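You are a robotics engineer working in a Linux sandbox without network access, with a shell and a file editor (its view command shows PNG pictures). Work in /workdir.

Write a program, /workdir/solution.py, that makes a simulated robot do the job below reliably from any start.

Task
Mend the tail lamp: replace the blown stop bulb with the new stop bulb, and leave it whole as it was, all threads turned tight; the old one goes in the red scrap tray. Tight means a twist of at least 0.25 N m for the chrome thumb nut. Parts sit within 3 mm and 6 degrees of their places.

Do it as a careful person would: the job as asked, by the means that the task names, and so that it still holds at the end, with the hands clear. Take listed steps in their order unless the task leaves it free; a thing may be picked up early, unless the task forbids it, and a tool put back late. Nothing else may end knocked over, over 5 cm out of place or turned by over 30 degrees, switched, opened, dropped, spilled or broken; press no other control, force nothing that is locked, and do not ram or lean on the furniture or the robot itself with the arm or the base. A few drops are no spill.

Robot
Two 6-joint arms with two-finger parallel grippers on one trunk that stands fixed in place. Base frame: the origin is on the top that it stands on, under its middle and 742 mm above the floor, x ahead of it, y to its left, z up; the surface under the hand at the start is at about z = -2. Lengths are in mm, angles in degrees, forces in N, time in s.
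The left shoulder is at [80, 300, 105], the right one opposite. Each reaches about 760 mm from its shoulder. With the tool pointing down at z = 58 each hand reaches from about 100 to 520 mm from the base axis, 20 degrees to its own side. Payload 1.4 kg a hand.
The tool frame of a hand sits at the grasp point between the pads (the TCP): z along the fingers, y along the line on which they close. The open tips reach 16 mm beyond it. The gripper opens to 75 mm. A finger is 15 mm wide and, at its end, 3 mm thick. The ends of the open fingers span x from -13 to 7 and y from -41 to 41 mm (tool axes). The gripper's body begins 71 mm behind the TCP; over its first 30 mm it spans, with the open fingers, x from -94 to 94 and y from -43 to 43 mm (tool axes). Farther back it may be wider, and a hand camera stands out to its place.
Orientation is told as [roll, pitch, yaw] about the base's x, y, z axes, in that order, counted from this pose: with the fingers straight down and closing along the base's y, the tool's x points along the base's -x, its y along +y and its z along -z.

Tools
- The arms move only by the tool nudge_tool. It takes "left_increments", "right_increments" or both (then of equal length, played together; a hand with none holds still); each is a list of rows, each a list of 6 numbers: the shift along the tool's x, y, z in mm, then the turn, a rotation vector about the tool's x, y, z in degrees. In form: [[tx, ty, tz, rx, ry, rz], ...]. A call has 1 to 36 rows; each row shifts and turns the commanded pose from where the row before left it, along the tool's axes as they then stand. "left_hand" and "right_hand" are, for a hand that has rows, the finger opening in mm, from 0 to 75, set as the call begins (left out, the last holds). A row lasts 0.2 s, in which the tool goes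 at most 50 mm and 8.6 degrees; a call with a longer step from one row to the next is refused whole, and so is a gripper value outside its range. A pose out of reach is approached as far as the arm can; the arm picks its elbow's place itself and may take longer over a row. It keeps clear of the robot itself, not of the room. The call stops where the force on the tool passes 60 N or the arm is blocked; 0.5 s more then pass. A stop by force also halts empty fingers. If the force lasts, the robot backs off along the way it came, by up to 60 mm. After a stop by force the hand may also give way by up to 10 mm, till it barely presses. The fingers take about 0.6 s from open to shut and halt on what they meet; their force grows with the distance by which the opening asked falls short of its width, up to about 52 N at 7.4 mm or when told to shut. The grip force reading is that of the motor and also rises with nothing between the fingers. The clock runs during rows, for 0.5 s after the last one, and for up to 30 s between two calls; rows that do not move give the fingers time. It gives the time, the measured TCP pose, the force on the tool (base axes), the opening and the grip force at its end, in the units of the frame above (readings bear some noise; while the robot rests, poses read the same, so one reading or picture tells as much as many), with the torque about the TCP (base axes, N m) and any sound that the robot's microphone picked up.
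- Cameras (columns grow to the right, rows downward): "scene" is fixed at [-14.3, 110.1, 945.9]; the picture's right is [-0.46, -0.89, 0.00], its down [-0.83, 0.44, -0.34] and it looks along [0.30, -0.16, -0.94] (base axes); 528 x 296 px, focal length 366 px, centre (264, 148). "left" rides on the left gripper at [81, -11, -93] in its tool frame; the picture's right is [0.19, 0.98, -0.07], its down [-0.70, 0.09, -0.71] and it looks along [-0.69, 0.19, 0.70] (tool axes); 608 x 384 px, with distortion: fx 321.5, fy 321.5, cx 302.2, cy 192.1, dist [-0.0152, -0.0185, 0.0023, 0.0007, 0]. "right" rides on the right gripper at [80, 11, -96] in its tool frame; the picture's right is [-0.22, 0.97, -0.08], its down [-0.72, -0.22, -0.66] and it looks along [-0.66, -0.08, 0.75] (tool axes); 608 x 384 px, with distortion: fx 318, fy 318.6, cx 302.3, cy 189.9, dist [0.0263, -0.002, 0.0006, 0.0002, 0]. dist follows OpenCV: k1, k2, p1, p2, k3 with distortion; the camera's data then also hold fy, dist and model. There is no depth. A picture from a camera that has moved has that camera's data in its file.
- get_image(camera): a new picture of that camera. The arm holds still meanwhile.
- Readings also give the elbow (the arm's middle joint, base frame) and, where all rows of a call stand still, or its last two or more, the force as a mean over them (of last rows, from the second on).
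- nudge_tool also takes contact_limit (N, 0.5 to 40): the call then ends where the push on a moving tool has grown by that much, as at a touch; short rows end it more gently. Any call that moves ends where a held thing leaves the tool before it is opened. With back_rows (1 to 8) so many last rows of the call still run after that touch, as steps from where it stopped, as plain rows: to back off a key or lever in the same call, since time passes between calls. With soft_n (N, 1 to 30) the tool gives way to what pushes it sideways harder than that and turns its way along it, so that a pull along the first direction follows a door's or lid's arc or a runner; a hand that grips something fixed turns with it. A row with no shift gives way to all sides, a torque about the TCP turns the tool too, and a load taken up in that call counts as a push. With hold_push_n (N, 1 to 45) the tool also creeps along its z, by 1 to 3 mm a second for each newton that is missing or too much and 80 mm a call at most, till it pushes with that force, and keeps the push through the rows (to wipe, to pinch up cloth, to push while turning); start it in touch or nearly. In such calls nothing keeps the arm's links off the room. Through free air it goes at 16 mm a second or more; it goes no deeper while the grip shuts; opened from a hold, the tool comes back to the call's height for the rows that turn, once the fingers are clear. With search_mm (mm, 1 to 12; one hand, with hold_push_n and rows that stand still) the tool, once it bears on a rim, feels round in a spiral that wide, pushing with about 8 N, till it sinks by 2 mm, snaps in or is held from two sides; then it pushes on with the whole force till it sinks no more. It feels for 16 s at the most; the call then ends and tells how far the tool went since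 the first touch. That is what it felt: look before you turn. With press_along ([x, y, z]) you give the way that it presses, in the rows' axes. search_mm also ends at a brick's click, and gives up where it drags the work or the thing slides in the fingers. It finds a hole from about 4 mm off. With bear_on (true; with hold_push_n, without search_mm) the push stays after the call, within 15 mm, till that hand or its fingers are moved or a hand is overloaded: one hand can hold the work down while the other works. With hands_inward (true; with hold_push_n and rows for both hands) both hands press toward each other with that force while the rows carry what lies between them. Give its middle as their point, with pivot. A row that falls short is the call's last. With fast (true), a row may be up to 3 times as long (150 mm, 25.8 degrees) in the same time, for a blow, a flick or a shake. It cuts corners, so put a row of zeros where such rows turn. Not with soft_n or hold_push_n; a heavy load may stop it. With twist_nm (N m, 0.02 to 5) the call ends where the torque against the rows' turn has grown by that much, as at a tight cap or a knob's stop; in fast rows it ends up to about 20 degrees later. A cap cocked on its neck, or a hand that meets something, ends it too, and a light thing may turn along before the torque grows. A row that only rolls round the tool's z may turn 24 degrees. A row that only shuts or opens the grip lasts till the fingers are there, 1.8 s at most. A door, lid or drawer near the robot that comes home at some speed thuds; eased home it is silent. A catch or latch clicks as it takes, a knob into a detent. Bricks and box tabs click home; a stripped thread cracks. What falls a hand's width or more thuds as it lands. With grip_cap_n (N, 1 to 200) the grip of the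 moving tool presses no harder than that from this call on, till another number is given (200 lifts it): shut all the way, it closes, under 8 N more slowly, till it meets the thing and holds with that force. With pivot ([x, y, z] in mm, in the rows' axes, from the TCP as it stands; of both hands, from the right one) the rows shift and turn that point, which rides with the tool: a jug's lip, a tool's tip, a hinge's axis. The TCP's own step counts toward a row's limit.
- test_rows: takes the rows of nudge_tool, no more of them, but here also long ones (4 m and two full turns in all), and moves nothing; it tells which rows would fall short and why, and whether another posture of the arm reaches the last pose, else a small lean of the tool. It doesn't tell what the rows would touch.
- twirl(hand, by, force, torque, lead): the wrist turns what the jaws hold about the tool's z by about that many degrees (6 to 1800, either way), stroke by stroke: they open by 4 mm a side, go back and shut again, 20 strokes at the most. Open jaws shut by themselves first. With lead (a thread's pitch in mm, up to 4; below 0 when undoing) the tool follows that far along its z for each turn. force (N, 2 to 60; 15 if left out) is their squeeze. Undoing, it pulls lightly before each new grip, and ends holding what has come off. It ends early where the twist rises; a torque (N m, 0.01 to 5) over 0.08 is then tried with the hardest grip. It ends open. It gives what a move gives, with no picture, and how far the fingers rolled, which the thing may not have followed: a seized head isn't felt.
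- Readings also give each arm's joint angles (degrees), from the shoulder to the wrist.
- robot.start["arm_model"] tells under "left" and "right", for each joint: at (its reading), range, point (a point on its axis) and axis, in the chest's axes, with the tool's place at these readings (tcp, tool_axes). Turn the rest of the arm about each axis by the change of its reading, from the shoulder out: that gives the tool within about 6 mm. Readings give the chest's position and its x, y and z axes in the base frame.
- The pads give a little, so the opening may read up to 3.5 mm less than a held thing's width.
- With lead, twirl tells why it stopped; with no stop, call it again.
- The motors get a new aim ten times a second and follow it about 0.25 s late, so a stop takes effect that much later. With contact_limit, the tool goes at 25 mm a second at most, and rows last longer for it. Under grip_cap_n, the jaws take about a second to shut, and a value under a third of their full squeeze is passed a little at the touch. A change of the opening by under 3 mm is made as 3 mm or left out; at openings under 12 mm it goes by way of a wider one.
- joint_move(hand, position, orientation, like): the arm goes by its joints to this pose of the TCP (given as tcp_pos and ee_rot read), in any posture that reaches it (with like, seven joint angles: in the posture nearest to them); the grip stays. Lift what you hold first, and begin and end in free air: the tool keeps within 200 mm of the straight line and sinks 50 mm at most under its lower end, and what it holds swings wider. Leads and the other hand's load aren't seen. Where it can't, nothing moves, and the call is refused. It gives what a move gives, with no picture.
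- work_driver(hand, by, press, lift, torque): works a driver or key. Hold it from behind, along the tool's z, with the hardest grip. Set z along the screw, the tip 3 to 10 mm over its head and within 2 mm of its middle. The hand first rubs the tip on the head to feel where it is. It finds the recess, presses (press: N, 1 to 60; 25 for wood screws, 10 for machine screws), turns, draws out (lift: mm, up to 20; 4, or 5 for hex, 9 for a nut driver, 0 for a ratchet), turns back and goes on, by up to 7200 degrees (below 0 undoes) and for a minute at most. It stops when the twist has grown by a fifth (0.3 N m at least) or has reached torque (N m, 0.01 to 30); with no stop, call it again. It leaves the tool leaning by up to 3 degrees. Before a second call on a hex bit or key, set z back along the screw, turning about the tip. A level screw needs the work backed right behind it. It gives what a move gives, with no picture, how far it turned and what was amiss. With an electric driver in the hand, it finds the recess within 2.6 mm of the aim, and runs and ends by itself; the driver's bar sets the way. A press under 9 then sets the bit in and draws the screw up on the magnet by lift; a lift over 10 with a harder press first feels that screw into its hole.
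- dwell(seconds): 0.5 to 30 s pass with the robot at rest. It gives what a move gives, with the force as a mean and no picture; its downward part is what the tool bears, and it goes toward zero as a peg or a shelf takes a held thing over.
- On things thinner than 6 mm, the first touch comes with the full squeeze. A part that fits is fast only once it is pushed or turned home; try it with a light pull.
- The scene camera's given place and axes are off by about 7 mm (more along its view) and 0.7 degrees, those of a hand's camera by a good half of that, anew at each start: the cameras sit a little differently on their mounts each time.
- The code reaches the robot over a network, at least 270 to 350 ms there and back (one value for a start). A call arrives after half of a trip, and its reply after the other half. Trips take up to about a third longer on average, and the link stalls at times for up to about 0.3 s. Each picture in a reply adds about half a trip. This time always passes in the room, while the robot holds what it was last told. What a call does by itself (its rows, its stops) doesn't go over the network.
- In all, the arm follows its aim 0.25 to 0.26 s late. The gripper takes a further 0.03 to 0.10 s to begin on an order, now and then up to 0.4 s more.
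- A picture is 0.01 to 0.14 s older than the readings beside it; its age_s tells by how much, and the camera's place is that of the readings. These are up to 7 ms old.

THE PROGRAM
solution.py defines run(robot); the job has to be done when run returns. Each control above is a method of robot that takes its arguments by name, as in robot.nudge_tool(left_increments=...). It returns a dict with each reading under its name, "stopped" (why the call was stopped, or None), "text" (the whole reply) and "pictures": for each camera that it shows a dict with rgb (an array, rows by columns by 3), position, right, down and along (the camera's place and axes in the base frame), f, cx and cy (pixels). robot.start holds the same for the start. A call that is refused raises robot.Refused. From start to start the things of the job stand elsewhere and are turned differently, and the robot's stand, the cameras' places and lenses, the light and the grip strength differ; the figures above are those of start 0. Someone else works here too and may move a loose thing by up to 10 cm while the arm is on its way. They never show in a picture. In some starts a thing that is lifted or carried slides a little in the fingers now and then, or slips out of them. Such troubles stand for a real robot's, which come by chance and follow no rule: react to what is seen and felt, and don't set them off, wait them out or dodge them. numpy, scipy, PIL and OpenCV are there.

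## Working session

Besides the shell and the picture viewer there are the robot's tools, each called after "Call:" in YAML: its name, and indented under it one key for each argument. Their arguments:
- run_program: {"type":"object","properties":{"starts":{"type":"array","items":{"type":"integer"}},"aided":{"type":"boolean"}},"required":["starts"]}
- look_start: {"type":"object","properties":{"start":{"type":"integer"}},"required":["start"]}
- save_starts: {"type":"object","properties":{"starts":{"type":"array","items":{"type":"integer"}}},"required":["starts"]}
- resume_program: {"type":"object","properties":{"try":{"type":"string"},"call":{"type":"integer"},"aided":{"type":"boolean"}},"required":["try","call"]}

Start 0 reads:
time_s: 0.0
left_tcp_pos: [398.6, 295.6, 120.4]
left_ee_rot: [-0.3, 0.5, 0.1]
left_force: [-0.4, -0.4, -0.5]
left_torque: [0.02, 0.0, -0.03]
left_gripper_width: 75.0
left_finger_force: 0.1
left_joint angles: [0.5, 25.4, 0.0, 74.6, 80.6, 89.6, 0.6]
left_elbow: [193.1, 298.9, 344.1]
right_tcp_pos: [397.0, -295.5, 120.4]
right_ee_rot: [0.4, 1.8, 0.0]
right_force: [0.1, 0.8, 0.4]
right_torque: [0.0, -0.01, 0.02]
right_gripper_width: 75.0
right_finger_force: 0.2
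right_joint angles: [0.5, 26.3, 0.0, 73.6, 82.0, 89.6, 0.5]
right_elbow: [197.1, -298.7, 341.9]
chest position: [-0.0, 0.2, 105.1]
chest axes: [[1.0, 0.0, 0.0], [0.0, 1.0, 0.0], [0.0, 0.0, 1.0]]
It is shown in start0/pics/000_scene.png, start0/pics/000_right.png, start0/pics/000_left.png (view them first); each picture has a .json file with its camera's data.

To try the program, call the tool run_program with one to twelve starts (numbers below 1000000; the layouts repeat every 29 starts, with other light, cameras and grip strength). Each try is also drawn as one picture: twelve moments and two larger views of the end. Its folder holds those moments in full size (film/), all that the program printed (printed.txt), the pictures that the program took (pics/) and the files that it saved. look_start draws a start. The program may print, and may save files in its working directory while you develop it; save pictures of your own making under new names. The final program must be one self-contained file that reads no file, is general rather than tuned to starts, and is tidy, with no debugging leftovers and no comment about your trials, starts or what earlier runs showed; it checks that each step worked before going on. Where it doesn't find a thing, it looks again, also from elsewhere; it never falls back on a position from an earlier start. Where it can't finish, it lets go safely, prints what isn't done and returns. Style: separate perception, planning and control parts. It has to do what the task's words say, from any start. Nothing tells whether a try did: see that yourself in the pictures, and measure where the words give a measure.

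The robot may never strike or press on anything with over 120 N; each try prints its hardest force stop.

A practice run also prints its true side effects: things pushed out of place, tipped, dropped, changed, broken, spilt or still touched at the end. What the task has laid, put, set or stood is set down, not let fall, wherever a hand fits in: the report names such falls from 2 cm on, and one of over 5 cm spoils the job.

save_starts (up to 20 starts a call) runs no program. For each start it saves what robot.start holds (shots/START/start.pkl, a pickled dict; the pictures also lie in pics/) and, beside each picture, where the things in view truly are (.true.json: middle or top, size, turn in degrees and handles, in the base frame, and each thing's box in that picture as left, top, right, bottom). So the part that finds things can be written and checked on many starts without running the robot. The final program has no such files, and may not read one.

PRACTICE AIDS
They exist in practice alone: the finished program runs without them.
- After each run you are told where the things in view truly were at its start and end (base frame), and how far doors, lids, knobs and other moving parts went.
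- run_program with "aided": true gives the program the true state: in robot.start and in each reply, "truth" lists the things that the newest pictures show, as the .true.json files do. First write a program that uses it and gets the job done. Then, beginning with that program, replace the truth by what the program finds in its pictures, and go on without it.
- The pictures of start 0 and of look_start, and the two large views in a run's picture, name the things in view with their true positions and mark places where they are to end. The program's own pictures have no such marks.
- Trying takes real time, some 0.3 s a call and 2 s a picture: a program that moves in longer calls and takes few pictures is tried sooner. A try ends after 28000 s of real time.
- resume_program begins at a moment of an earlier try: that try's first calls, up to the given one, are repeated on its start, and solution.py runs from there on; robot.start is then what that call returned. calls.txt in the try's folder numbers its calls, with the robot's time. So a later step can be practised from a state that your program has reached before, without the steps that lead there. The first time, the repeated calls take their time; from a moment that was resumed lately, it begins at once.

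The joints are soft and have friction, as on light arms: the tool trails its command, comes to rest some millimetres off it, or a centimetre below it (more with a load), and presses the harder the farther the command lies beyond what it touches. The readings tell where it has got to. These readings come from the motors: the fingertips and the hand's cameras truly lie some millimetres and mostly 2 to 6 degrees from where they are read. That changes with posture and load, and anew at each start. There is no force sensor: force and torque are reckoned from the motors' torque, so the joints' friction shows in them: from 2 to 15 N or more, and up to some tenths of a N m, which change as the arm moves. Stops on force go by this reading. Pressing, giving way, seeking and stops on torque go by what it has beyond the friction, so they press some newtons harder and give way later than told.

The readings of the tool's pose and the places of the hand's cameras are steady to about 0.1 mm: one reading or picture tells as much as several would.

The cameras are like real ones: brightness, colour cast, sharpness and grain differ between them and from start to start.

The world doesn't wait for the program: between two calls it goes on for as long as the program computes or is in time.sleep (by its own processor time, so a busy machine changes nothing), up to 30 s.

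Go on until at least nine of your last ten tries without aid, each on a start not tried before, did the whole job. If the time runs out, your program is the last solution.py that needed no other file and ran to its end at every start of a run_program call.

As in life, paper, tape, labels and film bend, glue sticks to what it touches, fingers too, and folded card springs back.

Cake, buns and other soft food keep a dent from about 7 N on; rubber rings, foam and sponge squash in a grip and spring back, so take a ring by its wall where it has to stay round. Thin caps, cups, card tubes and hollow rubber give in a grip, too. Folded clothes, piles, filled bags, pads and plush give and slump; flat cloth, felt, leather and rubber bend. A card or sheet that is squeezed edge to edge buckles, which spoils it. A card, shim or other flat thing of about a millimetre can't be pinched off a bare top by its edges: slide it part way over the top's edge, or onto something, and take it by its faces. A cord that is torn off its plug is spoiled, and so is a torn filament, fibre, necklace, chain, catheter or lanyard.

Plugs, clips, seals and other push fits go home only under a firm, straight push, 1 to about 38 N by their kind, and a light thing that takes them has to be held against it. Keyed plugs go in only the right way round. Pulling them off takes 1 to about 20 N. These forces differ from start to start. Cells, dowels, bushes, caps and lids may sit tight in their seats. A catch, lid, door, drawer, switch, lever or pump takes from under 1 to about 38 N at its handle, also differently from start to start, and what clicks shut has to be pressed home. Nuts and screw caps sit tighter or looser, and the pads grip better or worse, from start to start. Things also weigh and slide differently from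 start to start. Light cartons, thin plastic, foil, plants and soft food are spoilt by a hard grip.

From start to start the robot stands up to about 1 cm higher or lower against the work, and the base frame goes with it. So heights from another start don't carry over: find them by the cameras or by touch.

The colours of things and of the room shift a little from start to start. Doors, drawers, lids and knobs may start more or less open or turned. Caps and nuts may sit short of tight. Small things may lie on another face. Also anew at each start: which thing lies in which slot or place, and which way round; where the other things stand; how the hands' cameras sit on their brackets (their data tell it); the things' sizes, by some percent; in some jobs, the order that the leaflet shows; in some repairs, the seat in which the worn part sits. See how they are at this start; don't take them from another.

```bash
cd /workdir; ls -laR . | head -50; cat start0/pics/*.json; nproc; free -g; python3 -c "import cv2, numpy, scipy; print(cv2.__version__, numpy.__version__, scipy.__version__)"
```

```text
.:
total 16
drwxr-xr-x  4 agent agent 4096 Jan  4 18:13 .
drwxr-xr-x 22 root  root  4096 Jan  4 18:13 ..
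drwxr-xr-x  2 agent agent 4096 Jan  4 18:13 pics
drwxr-xr-x  3 agent agent 4096 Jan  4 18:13 start0

./pics:
total 8
drwxr-xr-x 2 agent agent 4096 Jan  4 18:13 .
drwxr-xr-x 4 agent agent 4096 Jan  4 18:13 ..

./start0:
total 12
drwxr-xr-x 3 agent agent 4096 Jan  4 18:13 .
drwxr-xr-x 4 agent agent 4096 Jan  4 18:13 ..
drwxr-xr-x 2 agent agent 4096 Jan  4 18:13 pics

./start0/pics:
total 824
drwxr-xr-x 2 agent agent   4096 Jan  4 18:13 .
drwxr-xr-x 3 agent agent   4096 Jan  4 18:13 ..
-rw-r--r-- 1 agent agent    274 Jan  1  1970 000_left.json
-rw-r--r-- 1 agent agent 247747 Jan  1  1970 000_left.png
-rw-r--r-- 1 agent agent    274 Jan  1  1970 000_right.json
-rw-r--r-- 1 agent agent 308916 Jan  1  1970 000_right.png
-rw-r--r-- 1 agent agent    196 Jan  1  1970 000_scene.json
-rw-r--r-- 1 agent agent 258178 Jan  1  1970 000_scene.png
{"position": [319.7, 284.2, 214.3], "right": [-0.1957, 0.9782, 0.0697], "down": [0.7066, 0.0914, 0.7016], "along": [0.6799, 0.1866, -0.7091], "f": 321.5, "cx": 302.2, "cy": 192.1, "fy": 321.5, "dist": [-0.0152, -0.0185, 0.0023, 0.0007, 0], "model": "radial", "age_s": 0.031}{"position": [319.2, -285.1, 219.4], "right": [0.2193, 0.9723, 0.0805], "down": [0.7412, -0.2197, 0.6343], "along": [0.6343, -0.0793, -0.7689], "f": 318.0, "cx": 302.3, "cy": 189.9, "fy": 318.6, "dist": [0.0263, -0.002, 0.0006, 0.0002, 0], "model": "radial", "age_s": 0.033}{"position": [-14.3, 110.1, 945.9], "right": [-0.4644, -0.8857, 0.0], "down": [-0.8342, 0.4374, -0.3358], "along": [0.2974, -0.1559, -0.9419], "f": 366.5, "cx": 264.0, "cy": 148.0, "age_s": 0.107}2
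               total        used        free      shared  buff/cache   available
Mem:               3           0           3           0           0           3
Swap:              0           0           0
4.12.0 2.3.5 1.16.1
```

View /workdir/start0/pics/000_scene.png

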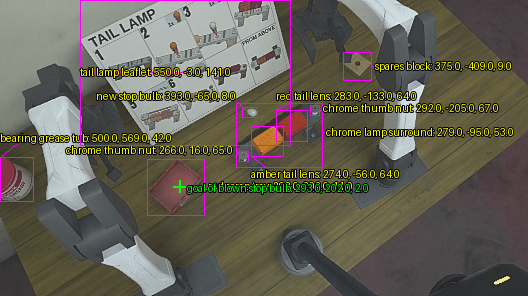

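View /workdir/start0/pics/000_right.png

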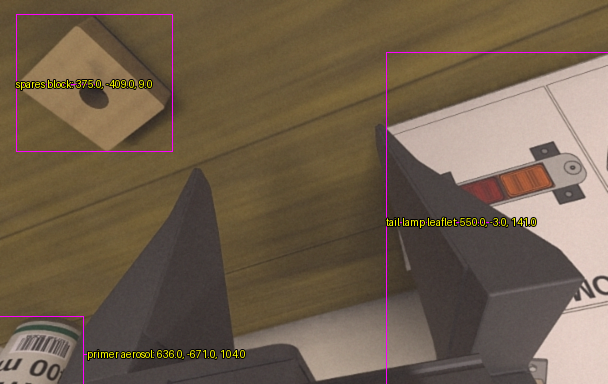

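View /workdir/start0/pics/000_left.png

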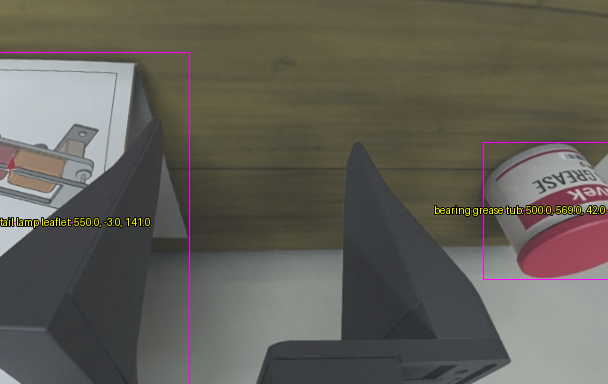

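Call:
save_starts:
  starts: [0,1,2,3,4,5,6,7,8,9,10,11,12,13,14,15,16,17,18,19]

```text
shots/0: start.pkl, pics/000_scene.true.json, pics/000_right.true.json, pics/000_left.true.json
shots/1: start.pkl, pics/000_scene.true.json, pics/000_right.true.json, pics/000_left.true.json
shots/2: start.pkl, pics/000_scene.true.json, pics/000_right.true.json, pics/000_left.true.json
shots/3: start.pkl, pics/000_scene.true.json, pics/000_right.true.json, pics/000_left.true.json
shots/4: start.pkl, pics/000_scene.true.json, pics/000_right.true.json, pics/000_left.true.json
shots/5: start.pkl, pics/000_scene.true.json, pics/000_right.true.json, pics/000_left.true.json
shots/6: start.pkl, pics/000_scene.true.json, pics/000_right.true.json, pics/000_left.true.json
shots/7: start.pkl, pics/000_scene.true.json, pics/000_right.true.json, pics/000_left.true.json
shots/8: start.pkl, pics/000_scene.true.json, pics/000_right.true.json, pics/000_left.true.json
shots/9: start.pkl, pics/000_scene.true.json, pics/000_right.true.json, pics/000_left.true.json
shots/10: start.pkl, pics/000_scene.true.json, pics/000_right.true.json, pics/000_left.true.json
shots/11: start.pkl, pics/000_scene.true.json, pics/000_right.true.json, pics/000_left.true.json
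shots/12: start.pkl, pics/000_scene.true.json, pics/000_right.true.json, pics/000_left.true.json
shots/13: start.pkl, pics/000_scene.true.json, pics/000_right.true.json, pics/000_left.true.json
shots/14: start.pkl, pics/000_scene.true.json, pics/000_right.true.json, pics/000_left.true.json
shots/15: start.pkl, pics/000_scene.true.json, pics/000_right.true.json, pics/000_left.true.json
shots/16: start.pkl, pics/000_scene.true.json, pics/000_right.true.json, pics/000_left.true.json
shots/17: start.pkl, pics/000_scene.true.json, pics/000_right.true.json, pics/000_left.true.json
shots/18: start.pkl, pics/000_scene.true.json, pics/000_right.true.json, pics/000_left.true.json
shots/19: start.pkl, pics/000_scene.true.json, pics/000_right.true.json, pics/000_left.true.json
```

```bash
cd /workdir; ls shots/0 shots/0/pics; cat shots/0/pics/000_scene.true.json; echo; python3 -c "
import pickle
d=pickle.load(open('shots/0/start.pkl','rb'))
for k,v in d.items():
    if k!='pictures': print(k,repr(v))
for c,p in d['pictures'].items():
    print(c,{k:(v if k!='rgb' else v.shape) for k,v in p.items()})
"
```

```text
shots/0:
pics
start.pkl

shots/0/pics:
000_left.json
000_left.png
000_left.true.json
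000_right.json
000_right.png
000_right.true.json
000_scene.json
000_scene.png
000_scene.true.json
{"time_s": 0.0, "things": [{"name": "amber tail lens", "centre": [274.0, -56.0, 64.0], "size": [75.0, 50.0, 37.0], "yaw": -83.0, "tilt": 0, "foot_top_z": [46.0, 82.0], "box": [251, 126, 283, 156]}, {"name": "red tail lens", "centre": [283.0, -133.0, 64.0], "size": [75.0, 50.0, 37.0], "yaw": -83.0, "tilt": 0, "foot_top_z": [46.0, 82.0], "box": [276, 110, 307, 141]}, {"name": "chrome lamp surround", "centre": [279.0, -95.0, 53.0], "size": [252.0, 56.0, 9.0], "yaw": -83.0, "tilt": 0, "foot_top_z": [49.0, 58.0], "box": [236, 103, 322, 167]}, {"name": "new stop bulb", "centre": [393.0, -65.0, 8.0], "size": [23.0, 23.0, 43.0], "yaw": 97.0, "tilt": 81, "foot_top_z": [-9.0, 25.0], "box": [242, 107, 257, 117]}, {"name": "chrome thumb nut", "centre": [266.0, 16.0, 65.0], "size": [24.0, 24.0, 14.0], "yaw": -83.0, "tilt": 0, "foot_top_z": [58.0, 72.0], "box": [239, 151, 248, 161]}, {"name": "chrome thumb nut", "centre": [292.0, -205.0, 67.0], "size": [24.0, 24.0, 14.0], "yaw": -56.0, "tilt": 0, "foot_top_z": [59.0, 74.0], "box": [310, 105, 319, 115]}, {"name": "red scrap tray inside", "top": [293.0, 202.0, 2.0], "size": [105.0, 80.0], "yaw": -66.0}, {"name": "spares block", "centre": [375.0, -409.0, 9.0], "size": [58.0, 58.0, 23.0], "yaw": -71.0, "tilt": 0, "foot_top_z": [-2.0, 21.0], "box": [343, 52, 371, 80]}, {"name": "red scrap tray", "centre": [293.0, 202.0, 11.0], "size": [113.0, 88.0, 26.0], "yaw": -66.0, "tilt": 0, "foot_top_z": [-2.0, 24.0], "box": [147, 159, 204, 215]}, {"name": "bearing grease tub", "centre": [500.0, 569.0, 42.0], "size": [94.0, 94.0, 88.0], "yaw": -101.0, "tilt": 0, "foot_top_z": [-2.0, 85.0], "box": [0, 157, 33, 201]}, {"name": "tail lamp leaflet", "centre":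 [550.0, -3.0, 141.0], "size": [452.0, 207.0, 286.0], "yaw": -86.0, "tilt": 0, "foot_top_z": [-2.0, 283.0], "box": [80, 0, 290, 145]}, {"name": "primer aerosol", "centre": [636.0, -671.0, 104.0], "size": [69.0, 69.0, 212.0], "yaw": -141.0, "tilt": 0, "foot_top_z": [-2.0, 210.0]}]}
stopped None
text 'time_s: 0.0\nleft_tcp_pos: [398.6, 295.6, 120.4]\nleft_ee_rot: [-0.3, 0.5, 0.1]\nleft_force: [-0.4, -0.4, -0.5]\nleft_torque: [0.02, 0.0, -0.03]\nleft_gripper_width: 75.0\nleft_finger_force: 0.1\nleft_joint angles: [0.5, 25.4, 0.0, 74.6, 80.6, 89.6, 0.6]\nleft_elbow: [193.1, 298.9, 344.1]\nright_tcp_pos: [397.0, -295.5, 120.4]\nright_ee_rot: [0.4, 1.8, 0.0]\nright_force: [0.1, 0.8, 0.4]\nright_torque: [0.0, -0.01, 0.02]\nright_gripper_width: 75.0\nright_finger_force: 0.2\nright_joint angles: [0.5, 26.3, 0.0, 73.6, 82.0, 89.6, 0.5]\nright_elbow: [197.1, -298.7, 341.9]\nchest position: [-0.0, 0.2, 105.1]\nchest axes: [[1.0, 0.0, 0.0], [0.0, 1.0, 0.0], [0.0, 0.0, 1.0]]'
time_s 0.0
left_tcp_pos [398.6, 295.6, 120.4]
left_ee_rot [-0.3, 0.5, 0.1]
left_force [-0.4, -0.4, -0.5]
left_torque [0.02, 0.0, -0.03]
left_gripper_width 75.0
left_finger_force 0.1
left_joint angles [0.5, 25.4, 0.0, 74.6, 80.6, 89.6, 0.6]
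left_elbow [193.1, 298.9, 344.1]
right_tcp_pos [397.0, -295.5, 120.4]
right_ee_rot [0.4, 1.8, 0.0]
right_force [0.1, 0.8, 0.4]
right_torque [0.0, -0.01, 0.02]
right_gripper_width 75.0
right_finger_force 0.2
right_joint angles [0.5, 26.3, 0.0, 73.6, 82.0, 89.6, 0.5]
right_elbow [197.1, -298.7, 341.9]
chest position [-0.0, 0.2, 105.1]
chest axes [[1.0, 0.0, 0.0], [0.0, 1.0, 0.0], [0.0, 0.0, 1.0]]
arm_model {'left': {'at': [0.49, 25.36, 0.01, 74.57, 80.56, 89.65, 0.57], 'range': [[-148.0, 173.0], [-88.0, 118.0], [0.0, 0.0], [2.0, 175.0], [-88.0, 88.0], [2.0, 178.0], [-118.0, 118.0]], 'point': [[60.0, 300.0, -40.9], [80.0, 299.8, 0.0], [80.0, 299.8, 0.0], [193.1, 298.8, 238.6], [444.7, 296.7, 255.4], [483.6, 296.4, 181.1], [443.8, 296.5, 146.1]], 'axis': [[0.0, 0.0, -1.0], [0.0085, 1.0, 0.0], [0.0, 0.0, 0.0], [0.0085, 1.0, 0.0], [0.0085, 1.0, 0.0], [0.9999, -0.0085, -0.0086], [0.0087, 0.006, 0.9999]], 'slides': [False, False, False, False, False, False, False], 'tcp': [398.7, 295.7, 15.5], 'tool_axes': [[-1.0, -0.0014, 0.0087], [-0.0014, 1.0, -0.006], [-0.0087, -0.006, -0.9999]]}, 'right': {'at': [0.48, 26.25, 0.0, 73.56, 81.97, 89.58, 0.47], 'range': [[-148.0, 173.0], [-88.0, 118.0], [0.0, 0.0], [2.0, 175.0], [-88.0, 88.0], [2.0, 178.0], [-118.0, 118.0]], 'point': [[60.0, -300.0, -40.9], [80.0, -299.8, 0.0], [80.0, -299.8, 0.0], [196.8, -298.8, 236.8], [448.4, -296.7, 254.2], [485.6, -296.4, 179.0], [445.0, -296.5, 144.9]], 'axis': [[0.0, 0.0, 1.0], [-0.0084, 1.0, 0.0], [0.0, 0.0, 0.0], [-0.0084, 1.0, 0.0], [-0.0084, 1.0, 0.0], [-0.9995, -0.0084, 0.0312], [-0.0313, 0.0071, -0.9995]], 'slides': [False, False, False, False, False, False, False], 'tcp': [396.9, -295.6, 15.4], 'tool_axes': [[-0.9995, -0.0001, 0.0313], [0.0001, 1.0, 0.0071], [-0.0313, 0.0071, -0.9995]]}}
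scene {'position': array([-14.3, 110.1, 945.9]), 'right': array([-0.4644, -0.8857,  0.    ]), 'down': array([-0.8342,  0.4374, -0.3358]), 'along': array([ 0.2974, -0.1559, -0.9419]), 'f': 366.5, 'cx': 264.0, 'cy': 148.0, 'age_s': 0.107, 'rgb': (296, 528, 3)}
right {'position': array([ 319.2, -285.1,  219.4]), 'right': array([0.2193, 0.9723, 0.0805]), 'down': array([ 0.7412, -0.2197,  0.6343]), 'along': array([ 0.6343, -0.0793, -0.7689]), 'f': 318.0, 'cx': 302.3, 'cy': 189.9, 'fy': 318.6, 'dist': array([ 0.0263, -0.002 ,  0.0006,  0.0002,  0.    ]), 'model': 'radial', 'age_s': 0.033, 'rgb': (384, 608, 3)}
left {'position': array([319.7, 284.2, 214.3]), 'right': array([-0.1957,  0.9782,  0.0697]), 'down': array([0.7066, 0.0914, 0.7016]), 'along': array([ 0.6799,  0.1866, -0.7091]), 'f': 321.5, 'cx': 302.2, 'cy': 192.1, 'fy': 321.5, 'dist': array([-0.0152, -0.0185,  0.0023,  0.0007,  0.    ]), 'model': 'radial', 'age_s': 0.031, 'rgb': (384, 608, 3)}
```

```bash
cd /workdir; mkdir -p dev; python3 -c "
import cv2,numpy as np
ims=[cv2.imread(f'shots/{i}/pics/000_scene.png') for i in range(20)]
for k in range(2):
    sub=ims[k*9:k*9+9]
    for j,s in enumerate(sub): cv2.putText(s,str(k*9+j),(5,290),0,0.7,(0,255,255),2)
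    cv2.imwrite(f'dev/m{k}.png',np.vstack([np.hstack(sub[r*3:r*3+3]) for r in range(3)]))
"
```

```text
(no output)
```

View /workdir/dev/m0.png

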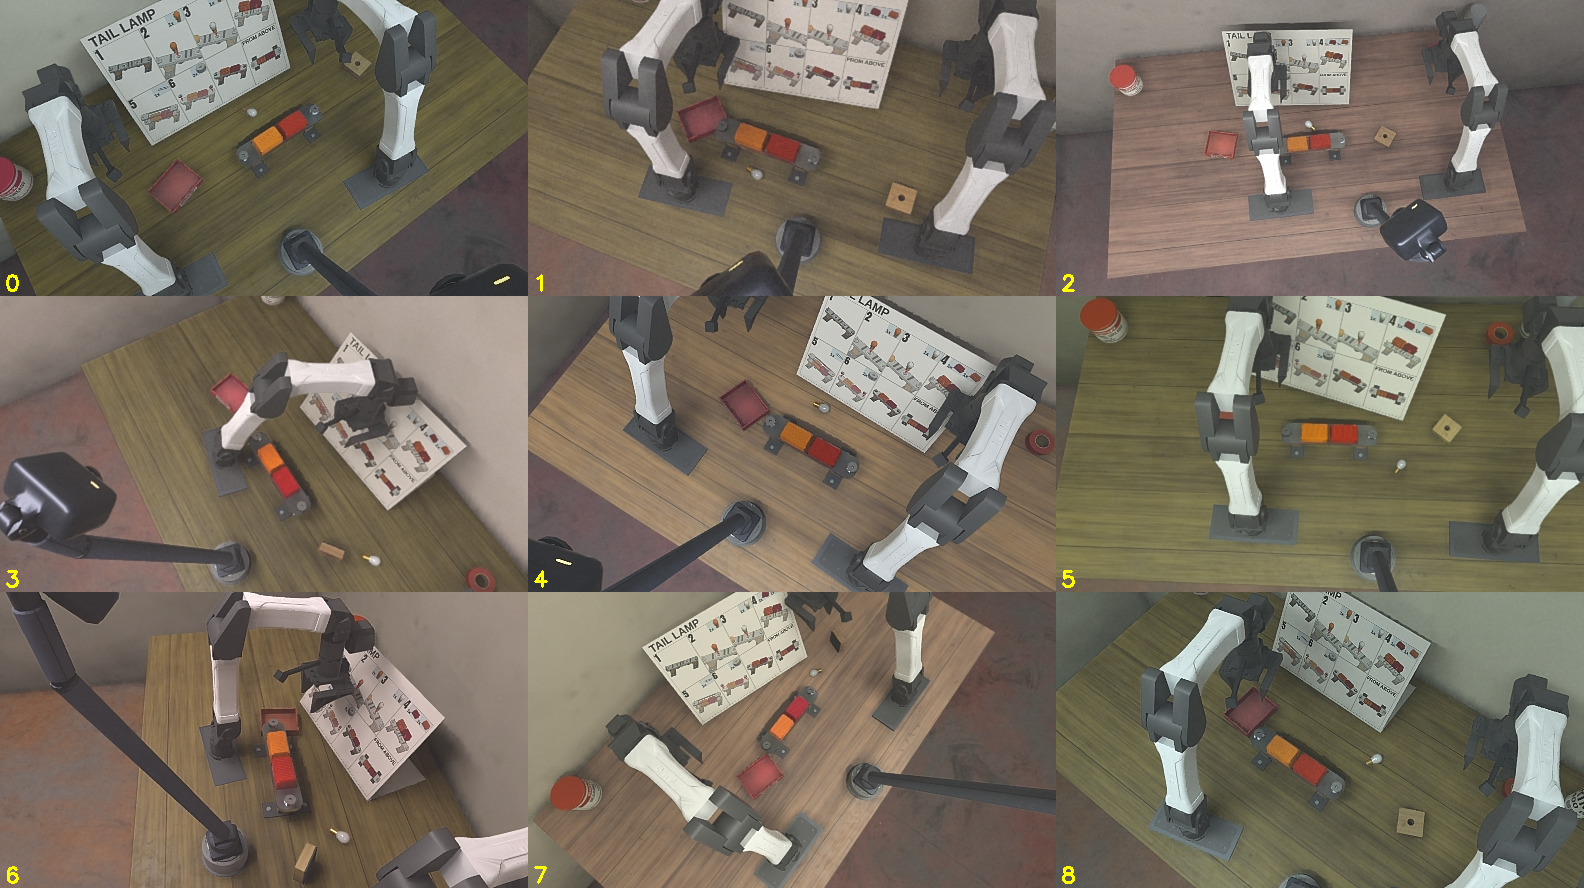

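Call:
save_starts:
  starts: [20,21,22,23,24,25,26,27,28,29,30,31,32,33,34,35,36,37,38,39]

```text
shots/20: start.pkl, pics/000_scene.true.json, pics/000_right.true.json, pics/000_left.true.json
shots/21: start.pkl, pics/000_scene.true.json, pics/000_right.true.json, pics/000_left.true.json
shots/22: start.pkl, pics/000_scene.true.json, pics/000_right.true.json, pics/000_left.true.json
shots/23: start.pkl, pics/000_scene.true.json, pics/000_right.true.json, pics/000_left.true.json
shots/24: start.pkl, pics/000_scene.true.json, pics/000_right.true.json, pics/000_left.true.json
shots/25: start.pkl, pics/000_scene.true.json, pics/000_right.true.json, pics/000_left.true.json
shots/26: start.pkl, pics/000_scene.true.json, pics/000_right.true.json, pics/000_left.true.json
shots/27: start.pkl, pics/000_scene.true.json, pics/000_right.true.json, pics/000_left.true.json
shots/28: start.pkl, pics/000_scene.true.json, pics/000_right.true.json, pics/000_left.true.json
shots/29: start.pkl, pics/000_scene.true.json, pics/000_right.true.json, pics/000_left.true.json
shots/30: start.pkl, pics/000_scene.true.json, pics/000_right.true.json, pics/000_left.true.json
shots/31: start.pkl, pics/000_scene.true.json, pics/000_right.true.json, pics/000_left.true.json
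shots/32: start.pkl, pics/000_scene.true.json, pics/000_right.true.json, pics/000_left.true.json
shots/33: start.pkl, pics/000_scene.true.json, pics/000_right.true.json, pics/000_left.true.json
shots/34: start.pkl, pics/000_scene.true.json, pics/000_right.true.json, pics/000_left.true.json
shots/35: start.pkl, pics/000_scene.true.json, pics/000_right.true.json, pics/000_left.true.json
shots/36: start.pkl, pics/000_scene.true.json, pics/000_right.true.json, pics/000_left.true.json
shots/37: start.pkl, pics/000_scene.true.json, pics/000_right.true.json, pics/000_left.true.json
shots/38: start.pkl, pics/000_scene.true.json, pics/000_right.true.json, pics/000_left.true.json
shots/39: start.pkl, pics/000_scene.true.json, pics/000_right.true.json, pics/000_left.true.json
```

```bash
cd /workdir; python3 -c "
import json,collections
R=collections.defaultdict(list)
for i in range(40):
    t=json.load(open(f'shots/{i}/pics/000_scene.true.json'))['things']
    for th in t:
        R[th['name']].append((i,th.get('centre',th.get('top')),th['size'],th['yaw'],th.get('tilt'),th.get('foot_top_z')))
for k in R:
    print(k,len(R[k]))
for k in ['chrome lamp surround','new stop bulb','red scrap tray','spares block']:
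    print(k)
    for r in R[k]: print('  ',r[0],[int(x) for x in r[1]],[int(x) for x in r[2]],int(r[3]),r[4],[int(x) for x in r[5]])
"
```

```text
amber tail lens 40
red tail lens 40
chrome lamp surround 40
new stop bulb 38
chrome thumb nut 79
red scrap tray inside 35
spares block 37
red scrap tray 40
bearing grease tub 24
tail lamp leaflet 40
primer aerosol 33
insulating tape roll 38
chrome lamp surround
   0 [279, -95, 53] [252, 56, 9] -83 0 [49, 58]
   1 [202, 120, 56] [265, 59, 9] -97 0 [51, 60]
   2 [247, 180, 50] [254, 56, 9] -91 0 [45, 54]
   3 [196, 191, 54] [271, 60, 9] -77 0 [49, 59]
   4 [245, -33, 53] [257, 57, 9] -86 0 [48, 57]
   5 [291, 126, 50] [243, 54, 8] -88 0 [46, 54]
   6 [186, 169, 60] [280, 62, 10] -99 0 [56, 65]
   7 [293, -6, 46] [246, 54, 8] -89 0 [41, 50]
   8 [288, 122, 54] [268, 59, 9] -105 0 [49, 58]
   9 [284, 1, 52] [252, 56, 9] -91 0 [48, 56]
   10 [286, -81, 49] [249, 55, 9] -104 0 [44, 53]
   11 [250, 129, 54] [255, 56, 9] -91 0 [50, 58]
   12 [279, -87, 50] [245, 54, 8] -80 0 [46, 54]
   13 [298, -4, 52] [281, 62, 10] -93 0 [47, 57]
   14 [282, -32, 51] [276, 61, 9] -89 0 [46, 56]
   15 [240, 61, 52] [246, 55, 8] -91 0 [48, 56]
   16 [278, -6, 54] [284, 63, 10] -83 0 [49, 59]
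   17 [215, -4, 52] [264, 58, 9] -93 0 [47, 57]
   18 [259, 60, 46] [248, 55, 9] -95 0 [42, 50]
   19 [279, -69, 54] [256, 57, 9] -105 0 [49, 58]
   20 [281, 145, 55] [256, 57, 9] -97 0 [51, 60]
   21 [323, 86, 46] [243, 54, 8] -98 0 [42, 50]
   22 [278, -126, 54] [281, 62, 10] -55 0 [49, 59]
   23 [287, -16, 49] [258, 57, 9] -83 0 [45, 54]
   24 [270, -25, 51] [266, 59, 9] -97 0 [46, 56]
   25 [304, 77, 54] [270, 60, 9] -94 0 [49, 59]
   26 [261, -61, 54] [266, 59, 9] -97 0 [49, 58]
   27 [204, 149, 44] [247, 55, 8] -80 0 [40, 49]
   28 [266, 72, 54] [260, 58, 9] -134 0 [50, 58]
   29 [279, -95, 53] [252, 56, 9] -83 0 [49, 58]
   30 [202, 120, 56] [265, 59, 9] -97 0 [51, 60]
   31 [247, 180, 50] [254, 56, 9] -91 0 [45, 54]
   32 [196, 191, 54] [271, 60, 9] -77 0 [49, 59]
   33 [245, -33, 53] [257, 57, 9] -86 0 [48, 57]
   34 [291, 126, 50] [243, 54, 8] -88 0 [46, 54]
   35 [186, 169, 60] [280, 62, 10] -99 0 [56, 65]
   36 [293, -6, 46] [246, 54, 8] -89 0 [41, 50]
   37 [288, 122, 54] [268, 59, 9] -105 0 [49, 58]
   38 [284, 1, 52] [252, 56, 9] -91 0 [48, 56]
   39 [286, -81, 49] [249, 55, 9] -104 0 [44, 53]
new stop bulb
   0 [393, -65, 8] [23, 23, 43] 97 81 [-9, 25]
   1 [138, 142, 8] [24, 24, 45] 124 81 [-10, 26]
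   2 [328, 166, 4] [23, 23, 43] 164 81 [-13, 22]
   3 [363, -104, 5] [25, 25, 46] 80 81 [-13, 24]
   4 [362, 7, 6] [24, 24, 44] 34 81 [-11, 24]
   5 [230, -60, 6] [22, 22, 41] -155 81 [-10, 23]
   6 [264, -37, 10] [26, 26, 47] 63 81 [-9, 29]
   7 [333, -201, 1] [22, 22, 42] -56 81 [-15, 18]
   8 [380, -53, 6] [25, 25, 46] 75 81 [-13, 24]
   9 [170, 34, 7] [23, 23, 43] -149 81 [-11, 24]
   10 [339, -67, 4] [23, 23, 42] -149 80 [-11, 19]
   11 [332, -107, 9] [23, 23, 43] 40 80 [-7, 24]
   12 [365, -224, 6] [22, 22, 42] 9 81 [-11, 23]
   13 [128, -55, 2] [26, 26, 48] -90 81 [-18, 21]
   14 [412, -179, 1] [25, 25, 47] -82 81 [-17, 20]
   15 [148, -183, 8] [23, 23, 42] -69 81 [-9, 25]
   16 [207, -312, 3] [26, 26, 48] -133 81 [-16, 23]
   17 [289, -117, 5] [24, 24, 45] -121 81 [-14, 23]
   18 [323, -189, 1] [23, 23, 42] -20 81 [-16, 18]
   19 [263, -262, 8] [23, 23, 44] -80 80 [-7, 23]
   21 [174, -156, 2] [22, 22, 41] -7 81 [-14, 19]
   22 [259, -417, 4] [26, 26, 48] 161 81 [-15, 23]
   23 [235, -361, 3] [24, 24, 44] -100 80 [-12, 19]
   24 [369, -36, 4] [24, 24, 45] 145 80 [-12, 19]
   25 [423, 68, 5] [25, 25, 46] 131 81 [-13, 24]
   26 [302, -264, 6] [24, 24, 45] -2 81 [-13, 24]
   27 [250, -12, 0] [23, 23, 42] 100 81 [-17, 17]
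   28 [87, 2, 7] [24, 24, 44] 172 81 [-11, 25]
   29 [393, -62, 8] [23, 23, 43] 96 81 [-9, 25]
   30 [139, 143, 8] [24, 24, 45] 124 81 [-10, 26]
   31 [329, 167, 4] [23, 23, 43] 164 81 [-13, 22]
   33 [357, 6, 7] [24, 24, 44] 91 80 [-8, 22]
   34 [233, -62, 6] [22, 22, 41] -155 81 [-10, 23]
   35 [263, -36, 10] [26, 26, 47] 62 81 [-9, 29]
   36 [334, -201, 1] [22, 22, 42] -56 81 [-15, 18]
   37 [379, -55, 6] [25, 25, 46] 74 81 [-13, 24]
   38 [170, 33, 7] [23, 23, 43] -149 81 [-11, 24]
   39 [337, -68, 4] [23, 23, 42] -149 80 [-11, 19]
red scrap tray
   0 [293, 202, 11] [113, 88, 26] -66 0 [-2, 24]
   1 [247, 306, 11] [113, 88, 28] 127 0 [-3, 25]
   2 [293, 488, 6] [102, 88, 25] -104 0 [-6, 19]
   3 [148, 510, 7] [118, 92, 25] -63 0 [-6, 19]
   4 [251, 179, 9] [109, 86, 25] -109 0 [-4, 21]
   5 [324, 414, 9] [111, 97, 25] -82 0 [-3, 21]
   6 [243, 350, 11] [108, 91, 25] 165 0 [-1, 24]
   7 [259, 182, 4] [114, 86, 25] -104 0 [-8, 16]
   8 [393, 305, 8] [116, 93, 26] 160 0 [-5, 21]
   9 [336, 306, 9] [111, 94, 25] -71 0 [-3, 22]
   10 [407, 213, 6] [109, 84, 25] -109 0 [-6, 19]
   11 [303, 416, 10] [113, 84, 24] -109 0 [-2, 22]
   12 [242, 202, 8] [117, 86, 24] -93 0 [-4, 20]
   13 [285, 205, 3] [108, 85, 26] -153 0 [-10, 16]
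   14 [304, 145, 4] [110, 83, 28] -157 0 [-10, 18]
   15 [305, 253, 11] [103, 90, 27] 60 0 [-2, 25]
   16 [246, 179, 5] [111, 96, 26] -72 0 [-8, 17]
   17 [217, 188, 7] [115, 95, 25] 82 0 [-6, 19]
   18 [285, 251, 4] [115, 95, 26] 138 0 [-9, 17]
   19 [363, 107, 10] [119, 85, 25] -100 0 [-3, 22]
   20 [281, 343, 12] [102, 94, 26] 42 0 [-1, 25]
   21 [278, 275, 5] [114, 88, 25] -9 0 [-7, 18]
   22 [109, 138, 5] [113, 85, 25] -64 0 [-8, 17]
   23 [175, 143, 6] [109, 86, 27] -99 0 [-7, 20]
   24 [355, 147, 6] [104, 96, 27] 86 0 [-7, 20]
   25 [403, 248, 7] [103, 91, 25] 67 0 [-6, 20]
   26 [316, 232, 9] [115, 94, 28] -111 0 [-5, 23]
   27 [188, 465, 4] [114, 95, 27] -84 0 [-10, 18]
   28 [501, 284, 9] [119, 84, 24] -144 0 [-3, 21]
   29 [293, 202, 11] [113, 88, 26] -66 0 [-2, 24]
   30 [247, 306, 11] [113, 88, 28] 127 0 [-3, 25]
   31 [293, 488, 6] [102, 88, 25] -104 0 [-6, 19]
   32 [148, 510, 7] [118, 92, 25] -63 0 [-6, 19]
   33 [251, 179, 9] [109, 86, 25] -109 0 [-4, 21]
   34 [324, 414, 9] [111, 97, 25] -82 0 [-3, 21]
   35 [243, 350, 11] [108, 91, 25] 165 0 [-1, 24]
   36 [259, 182, 4] [114, 86, 25] -104 0 [-8, 16]
   37 [393, 305, 8] [116, 93, 26] 160 0 [-5, 21]
   38 [336, 306, 9] [111, 94, 25] -71 0 [-3, 22]
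   39 [407, 213, 6] [109, 84, 25] -109 0 [-6, 19]
spares block
   0 [375, -409, 9] [58, 58, 23] -71 0 [-2, 21]
   1 [151, -220, 9] [61, 61, 24] -98 0 [-3, 22]
   2 [253, -92, 6] [58, 58, 23] -127 0 [-6, 17]
   3 [263, -55, 25] [62, 62, 25] -40 90 [-6, 56]
   5 [340, -181, 8] [56, 56, 22] -37 0 [-3, 19]
   6 [157, -88, 31] [64, 64, 26] -134 90 [-1, 63]
   7 [340, -329, 20] [56, 56, 22] 68 90 [-8, 48]
   8 [255, -187, 7] [61, 61, 25] -80 0 [-5, 19]
   9 [298, -353, 8] [58, 58, 23] -45 0 [-3, 20]
   11 [255, -204, 10] [58, 58, 23] 41 180 [-2, 21]
   12 [359, -376, 7] [56, 56, 22] -78 0 [-4, 19]
   13 [332, -263, 3] [64, 64, 26] -114 0 [-10, 16]
   14 [283, -366, 3] [63, 63, 25] -32 180 [-10, 16]
   15 [294, -234, 9] [56, 56, 23] -69 0 [-2, 20]
   16 [378, -305, 5] [65, 65, 26] -116 0 [-8, 18]
   17 [199, -315, 24] [61, 61, 24] 126 90 [-6, 54]
   18 [239, -246, 3] [57, 57, 23] -80 0 [-9, 14]
   19 [228, -400, 9] [59, 59, 23] -145 0 [-3, 21]
   21 [292, -228, 4] [56, 56, 22] -56 0 [-7, 15]
   22 [470, -321, 25] [64, 64, 26] -27 90 [-8, 57]
   23 [371, -347, 4] [59, 59, 24] -71 0 [-7, 16]
   24 [221, -362, 23] [61, 61, 24] -128 90 [-7, 54]
   25 [291, -191, 7] [62, 62, 25] -60 0 [-6, 19]
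   26 [174, -387, 7] [61, 61, 24] -44 0 [-5, 19]
   27 [298, -106, 1] [57, 57, 23] -28 0 [-10, 13]
   28 [98, -141, 27] [60, 60, 24] 83 90 [-3, 56]
   29 [375, -409, 9] [58, 58, 23] -71 0 [-2, 21]
   30 [151, -220, 9] [61, 61, 24] -98 0 [-3, 22]
   31 [253, -92, 6] [58, 58, 23] -127 0 [-6, 17]
   32 [263, -55, 25] [62, 62, 25] -40 90 [-6, 56]
   33 [223, -373, 8] [59, 59, 24] -118 0 [-4, 20]
   34 [340, -181, 8] [56, 56, 22] -37 0 [-3, 19]
   35 [157, -88, 31] [64, 64, 26] -134 90 [-1, 63]
   36 [340, -329, 20] [56, 56, 22] 68 90 [-8, 48]
   37 [255, -187, 7] [61, 61, 25] -80 0 [-5, 19]
   38 [298, -353, 8] [58, 58, 23] -45 0 [-3, 20]
   39 [182, -416, 5] [57, 57, 23] -123 0 [-6, 17]
```

```bash
cd /workdir; cat > dev/base.py <<'EOF'
import numpy as np, cv2, json, pickle, time
from scipy.spatial.transform import Rotation as Rot
R0=np.diag([-1.,1.,-1.])
def rpy2R(r): return Rot.from_euler('xyz',r,degrees=True).as_matrix()@R0
def R2rpy(R): return Rot.from_matrix(R@R0.T).as_euler('xyz',degrees=True)
class H:
    def __init__(s,robot,side):
        s.r=robot; s.side=side; s.last=robot.start
    def g(s,k): return s.last[s.side+'_'+k]
    @property
    def p(s): return np.array(s.g('tcp_pos'),float)
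    @property
    def R(s): return rpy2R(s.g('ee_rot'))
    def rows(s,p0,R0_,p1,R1,step=30,rstep=8):
        rv=Rot.from_matrix(R0_.T@R1).as_rotvec(degrees=True)
        n=max(1,int(np.ceil(max(np.linalg.norm(p1-p0)/step,np.linalg.norm(rv)/rstep))))
        rows=[];R=R0_
        for i in range(n):
            rows.append(list(map(float,np.r_[R.T@(p1-p0)/n,rv/n])))
            R=R@Rot.from_rotvec(rv/n,degrees=True).as_matrix()
        return rows
    def nudge(s,rows,hand=None,**kw):
        kw[s.side+'_increments']=rows
        if hand is not None: kw[s.side+'_hand']=hand
        s.last=s.r.nudge_tool(**kw); return s.last
    def go(s,p,rpy,step=30,**kw):
        rows=s.rows(s.p,s.R,np.array(p,float),rpy2R(rpy),step)
        for i in range(0,len(rows),36): s.nudge(rows[i:i+36],**kw)
        s.show('go %s %s'%(np.round(p,1),np.round(rpy,1)))
    def jm(s,p,rpy):
        s.last=s.r.joint_move(hand=s.side,position=list(map(float,p)),orientation=list(map(float,rpy)))
        s.show('jm %s %s'%(np.round(p,1),np.round(rpy,1)))
    def show(s,tag=''):
        print(tag,'|t',s.last['time_s'],s.g('tcp_pos'),s.g('ee_rot'),'F',s.g('force'),'T',s.g('torque'),'w',s.g('gripper_width'),s.g('finger_force'),'stop',s.last['stopped'],list(s.last.get('pictures',{})))
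    def pic(s,cam=None):
        r=s.r.get_image(camera=cam or s.side); return r
EOF
cat > dev/e1.py <<'EOF'
def run(robot):
    print([a for a in dir(robot) if not a.startswith('_')])
    print(robot.start.get('truth'))
    R=H(robot,'right'); L=H(robot,'left')
    R.go([330,-250,220],[0,0,0])
    print(R.last['text'])
    r=R.pic(); print(r['text']); print(r.keys())
    R.go([400,-110,210],[0,-15,0]); R.pic()
    R.go([400,-10,210],[0,-15,0]); R.pic()
    R.go([400,100,210],[0,-15,0]); R.pic()
    R.go([440,100,300],[0,-15,0]); R.pic()
    R.go([440,-10,300],[0,-15,0]); R.pic()
    R.go([440,-110,300],[0,-15,0]); R.pic()
    R.go([260,-95,200],[0,20,0]); R.pic()
    R.go([279,-95,130],[0,0,7]); R.pic()
    R.go([292,-205,110],[0,0,7]); R.pic()
    R.go([266,16,110],[0,0,7]); R.pic()
    R.go([266,16,130],[0,0,97]); R.pic()
    R.go([279,-95,130],[0,0,97]); r=R.pic()
    print(r['truth'])
    for i in range(3):
        R.nudge([[0,0,0,0,0,0]]*2); R.show('zero')
    for i in range(6):
        R.nudge([[1,0,0,0,0,0]]); R.show('x+1')
    for i in range(6):
        R.nudge([[-1,0,0,0,0,0]]); R.show('x-1')
    for i in range(6):
        R.nudge([[0,0,-1,0,0,0]]); R.show('z-1')
    for i in range(6):
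        R.nudge([[0,0,1,0,0,0]]); R.show('z+1')
    R.jm([300,-200,200],[0,0,0]); print(R.last['text'])
    print(robot.test_rows(right_increments=[[0,0,0,0,0,170]])['text'])
EOF
cat dev/base.py dev/e1.py > solution.py
```

```text
(no output)
```

Call:
run_program:
  starts: [0]
  aided: true

```text
start 0: the program crashed; ended at 59 s after 54 calls; force stops 0; side effects: none; picture: runs/003_start0/film.png
truly, at the start (base frame, mm): amber tail lens middle [274.0, -56.0, 64.0], turned -83.0 degrees; red tail lens middle [283.0, -133.0, 64.0], turned -83.0 degrees; chrome lamp surround middle [279.0, -95.0, 53.0], turned -83.0 degrees; new stop bulb middle [393.0, -65.0, 8.0], turned 97.0 degrees; chrome thumb nut middle [266.0, 16.0, 65.0], turned -83.0 degrees; chrome thumb nut middle [292.0, -205.0, 67.0], turned -56.0 degrees; red scrap tray inside top [293.0, 202.0, 2.0], turned -66.0 degrees; spares block middle [375.0, -409.0, 9.0], turned -71.0 degrees; red scrap tray middle [293.0, 202.0, 11.0], turned -66.0 degrees; bearing grease tub middle [500.0, 569.0, 42.0], turned -101.0 degrees; tail lamp leaflet middle [550.0, -3.0, 141.0], turned -86.0 degrees; primer aerosol middle [636.0, -671.0, 104.0], turned -141.0 degrees
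truly, at the end (base frame, mm): amber tail lens middle [274.0, -56.0, 64.0], turned -83.0 degrees; red tail lens middle [283.0, -133.0, 64.0], turned -83.0 degrees; chrome lamp surround middle [279.0, -95.0, 53.0], turned -83.0 degrees; new stop bulb middle [393.0, -65.0, 8.0], turned 97.0 degrees; chrome thumb nut middle [266.0, 16.0, 65.0], turned -83.0 degrees; chrome thumb nut middle [292.0, -205.0, 67.0], turned -56.0 degrees; red scrap tray inside top [293.0, 202.0, 2.0], turned -66.0 degrees; red scrap tray middle [293.0, 202.0, 11.0], turned -66.0 degrees; tail lamp leaflet middle [550.0, -3.0, 141.0], turned -86.0 degrees; bearing grease tub middle [500.0, 569.0, 42.0], turned -101.0 degrees; spares block middle [375.0, -409.0, 9.0], turned -71.0 degrees
[277.2, -98.1, 131.4] [0.1, 0.1, 97.5] F [-1.1, -1.7, -1.3] T [0.0, 0.02, 0.0] w 75.0 0.0 stop None []
x-1 |t 45.5 [276.9, -97.8, 131.5] [0.1, 0.1, 97.5] F [-0.4, -1.0, -0.8] T [-0.01, 0.02, 0.02] w 75.0 0.0 stop None []
z-1 |t 46.6 [277.0, -97.8, 131.5] [0.1, 0.1, 97.5] F [0.6, -1.2, -2.2] T [-0.03, -0.02, 0.03] w 75.0 0.1 stop None []
z-1 |t 47.7 [278.0, -96.7, 133.2] [-0.2, -0.1, 97.5] F [-1.3, -1.2, -1.5] T [0.01, 0.02, 0.04] w 75.0 0.1 stop None []
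z-1 |t 48.8 [278.5, -96.4, 135.2] [-0.3, -0.2, 97.5] F [-1.1, -0.5, -2.5] T [0.01, -0.03, 0.01] w 75.0 0.1 stop None []
z-1 |t 49.8 [278.6, -96.2, 136.0] [-0.3, -0.3, 97.5] F [-1.5, -1.4, -1.3] T [0.01, -0.08, 0.02] w 75.0 0.1 stop None []
z-1 |t 50.9 [278.6, -95.9, 137.2] [-0.4, -0.3, 97.6] F [-0.9, -1.4, -2.3] T [0.03, -0.03, -0.01] w 75.0 0.1 stop None []
z-1 |t 52.0 [279.0, -96.0, 138.3] [-0.4, -0.3, 97.6] F [-0.5, -2.2, -1.9] T [0.02, 0.0, 0.02] w 75.0 0.1 stop None []
z+1 |t 53.1 [279.1, -95.9, 138.3] [-0.5, -0.4, 97.6] F [0.2, -0.8, 0.0] T [0.02, -0.03, 0.03] w 75.0 0.0 stop None []
z+1 |t 54.2 [279.2, -95.9, 138.2] [-0.5, -0.4, 97.6] F [0.7, -0.6, 0.4] T [-0.01, -0.01, 0.01] w 75.0 0.0 stop None []
z+1 |t 55.3 [279.3, -95.6, 138.1] [-0.5, -0.4, 97.6] F [0.3, -0.3, 0.1] T [-0.02, 0.0, -0.01] w 75.0 0.1 stop None []
z+1 |t 56.3 [279.0, -95.6, 137.2] [-0.5, -0.4, 97.6] F [1.3, 0.5, 1.6] T [-0.01, 0.0, -0.01] w 75.0 0.0 stop None []
z+1 |t 57.4 [279.1, -95.4, 136.6] [-0.5, -0.4, 97.6] F [0.2, 0.8, 1.9] T [-0.02, 0.0, -0.02] w 75.0 0.0 stop None []
z+1 |t 58.5 [279.0, -95.6, 135.7] [-0.5, -0.4, 97.5] F [-0.2, -0.3, 1.7] T [-0.03, 0.03, 0.01] w 75.0 0.0 stop None []
Traceback (most recent call last):
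  File "solution.py", line 67, in run
    R.jm([300,-200,200],[0,0,0]); print(R.last['text'])
    ~~~~^^^^^^^^^^^^^^^^^^^^^^^^
  File "solution.py", line 31, in jm
    s.last=s.r.joint_move(hand=s.side,position=list(map(float,p)),orientation=list(map(float,rpy)))
           ~~~~~~~~~~~~~~^^^^^^^^^^^^^^^^^^^^^^^^^^^^^^^^^^^^^^^^^^^^^^^^^^^^^^^^^^^^^^^^^^^^^^^^^^
Refused: it found no way there; nothing moved
```

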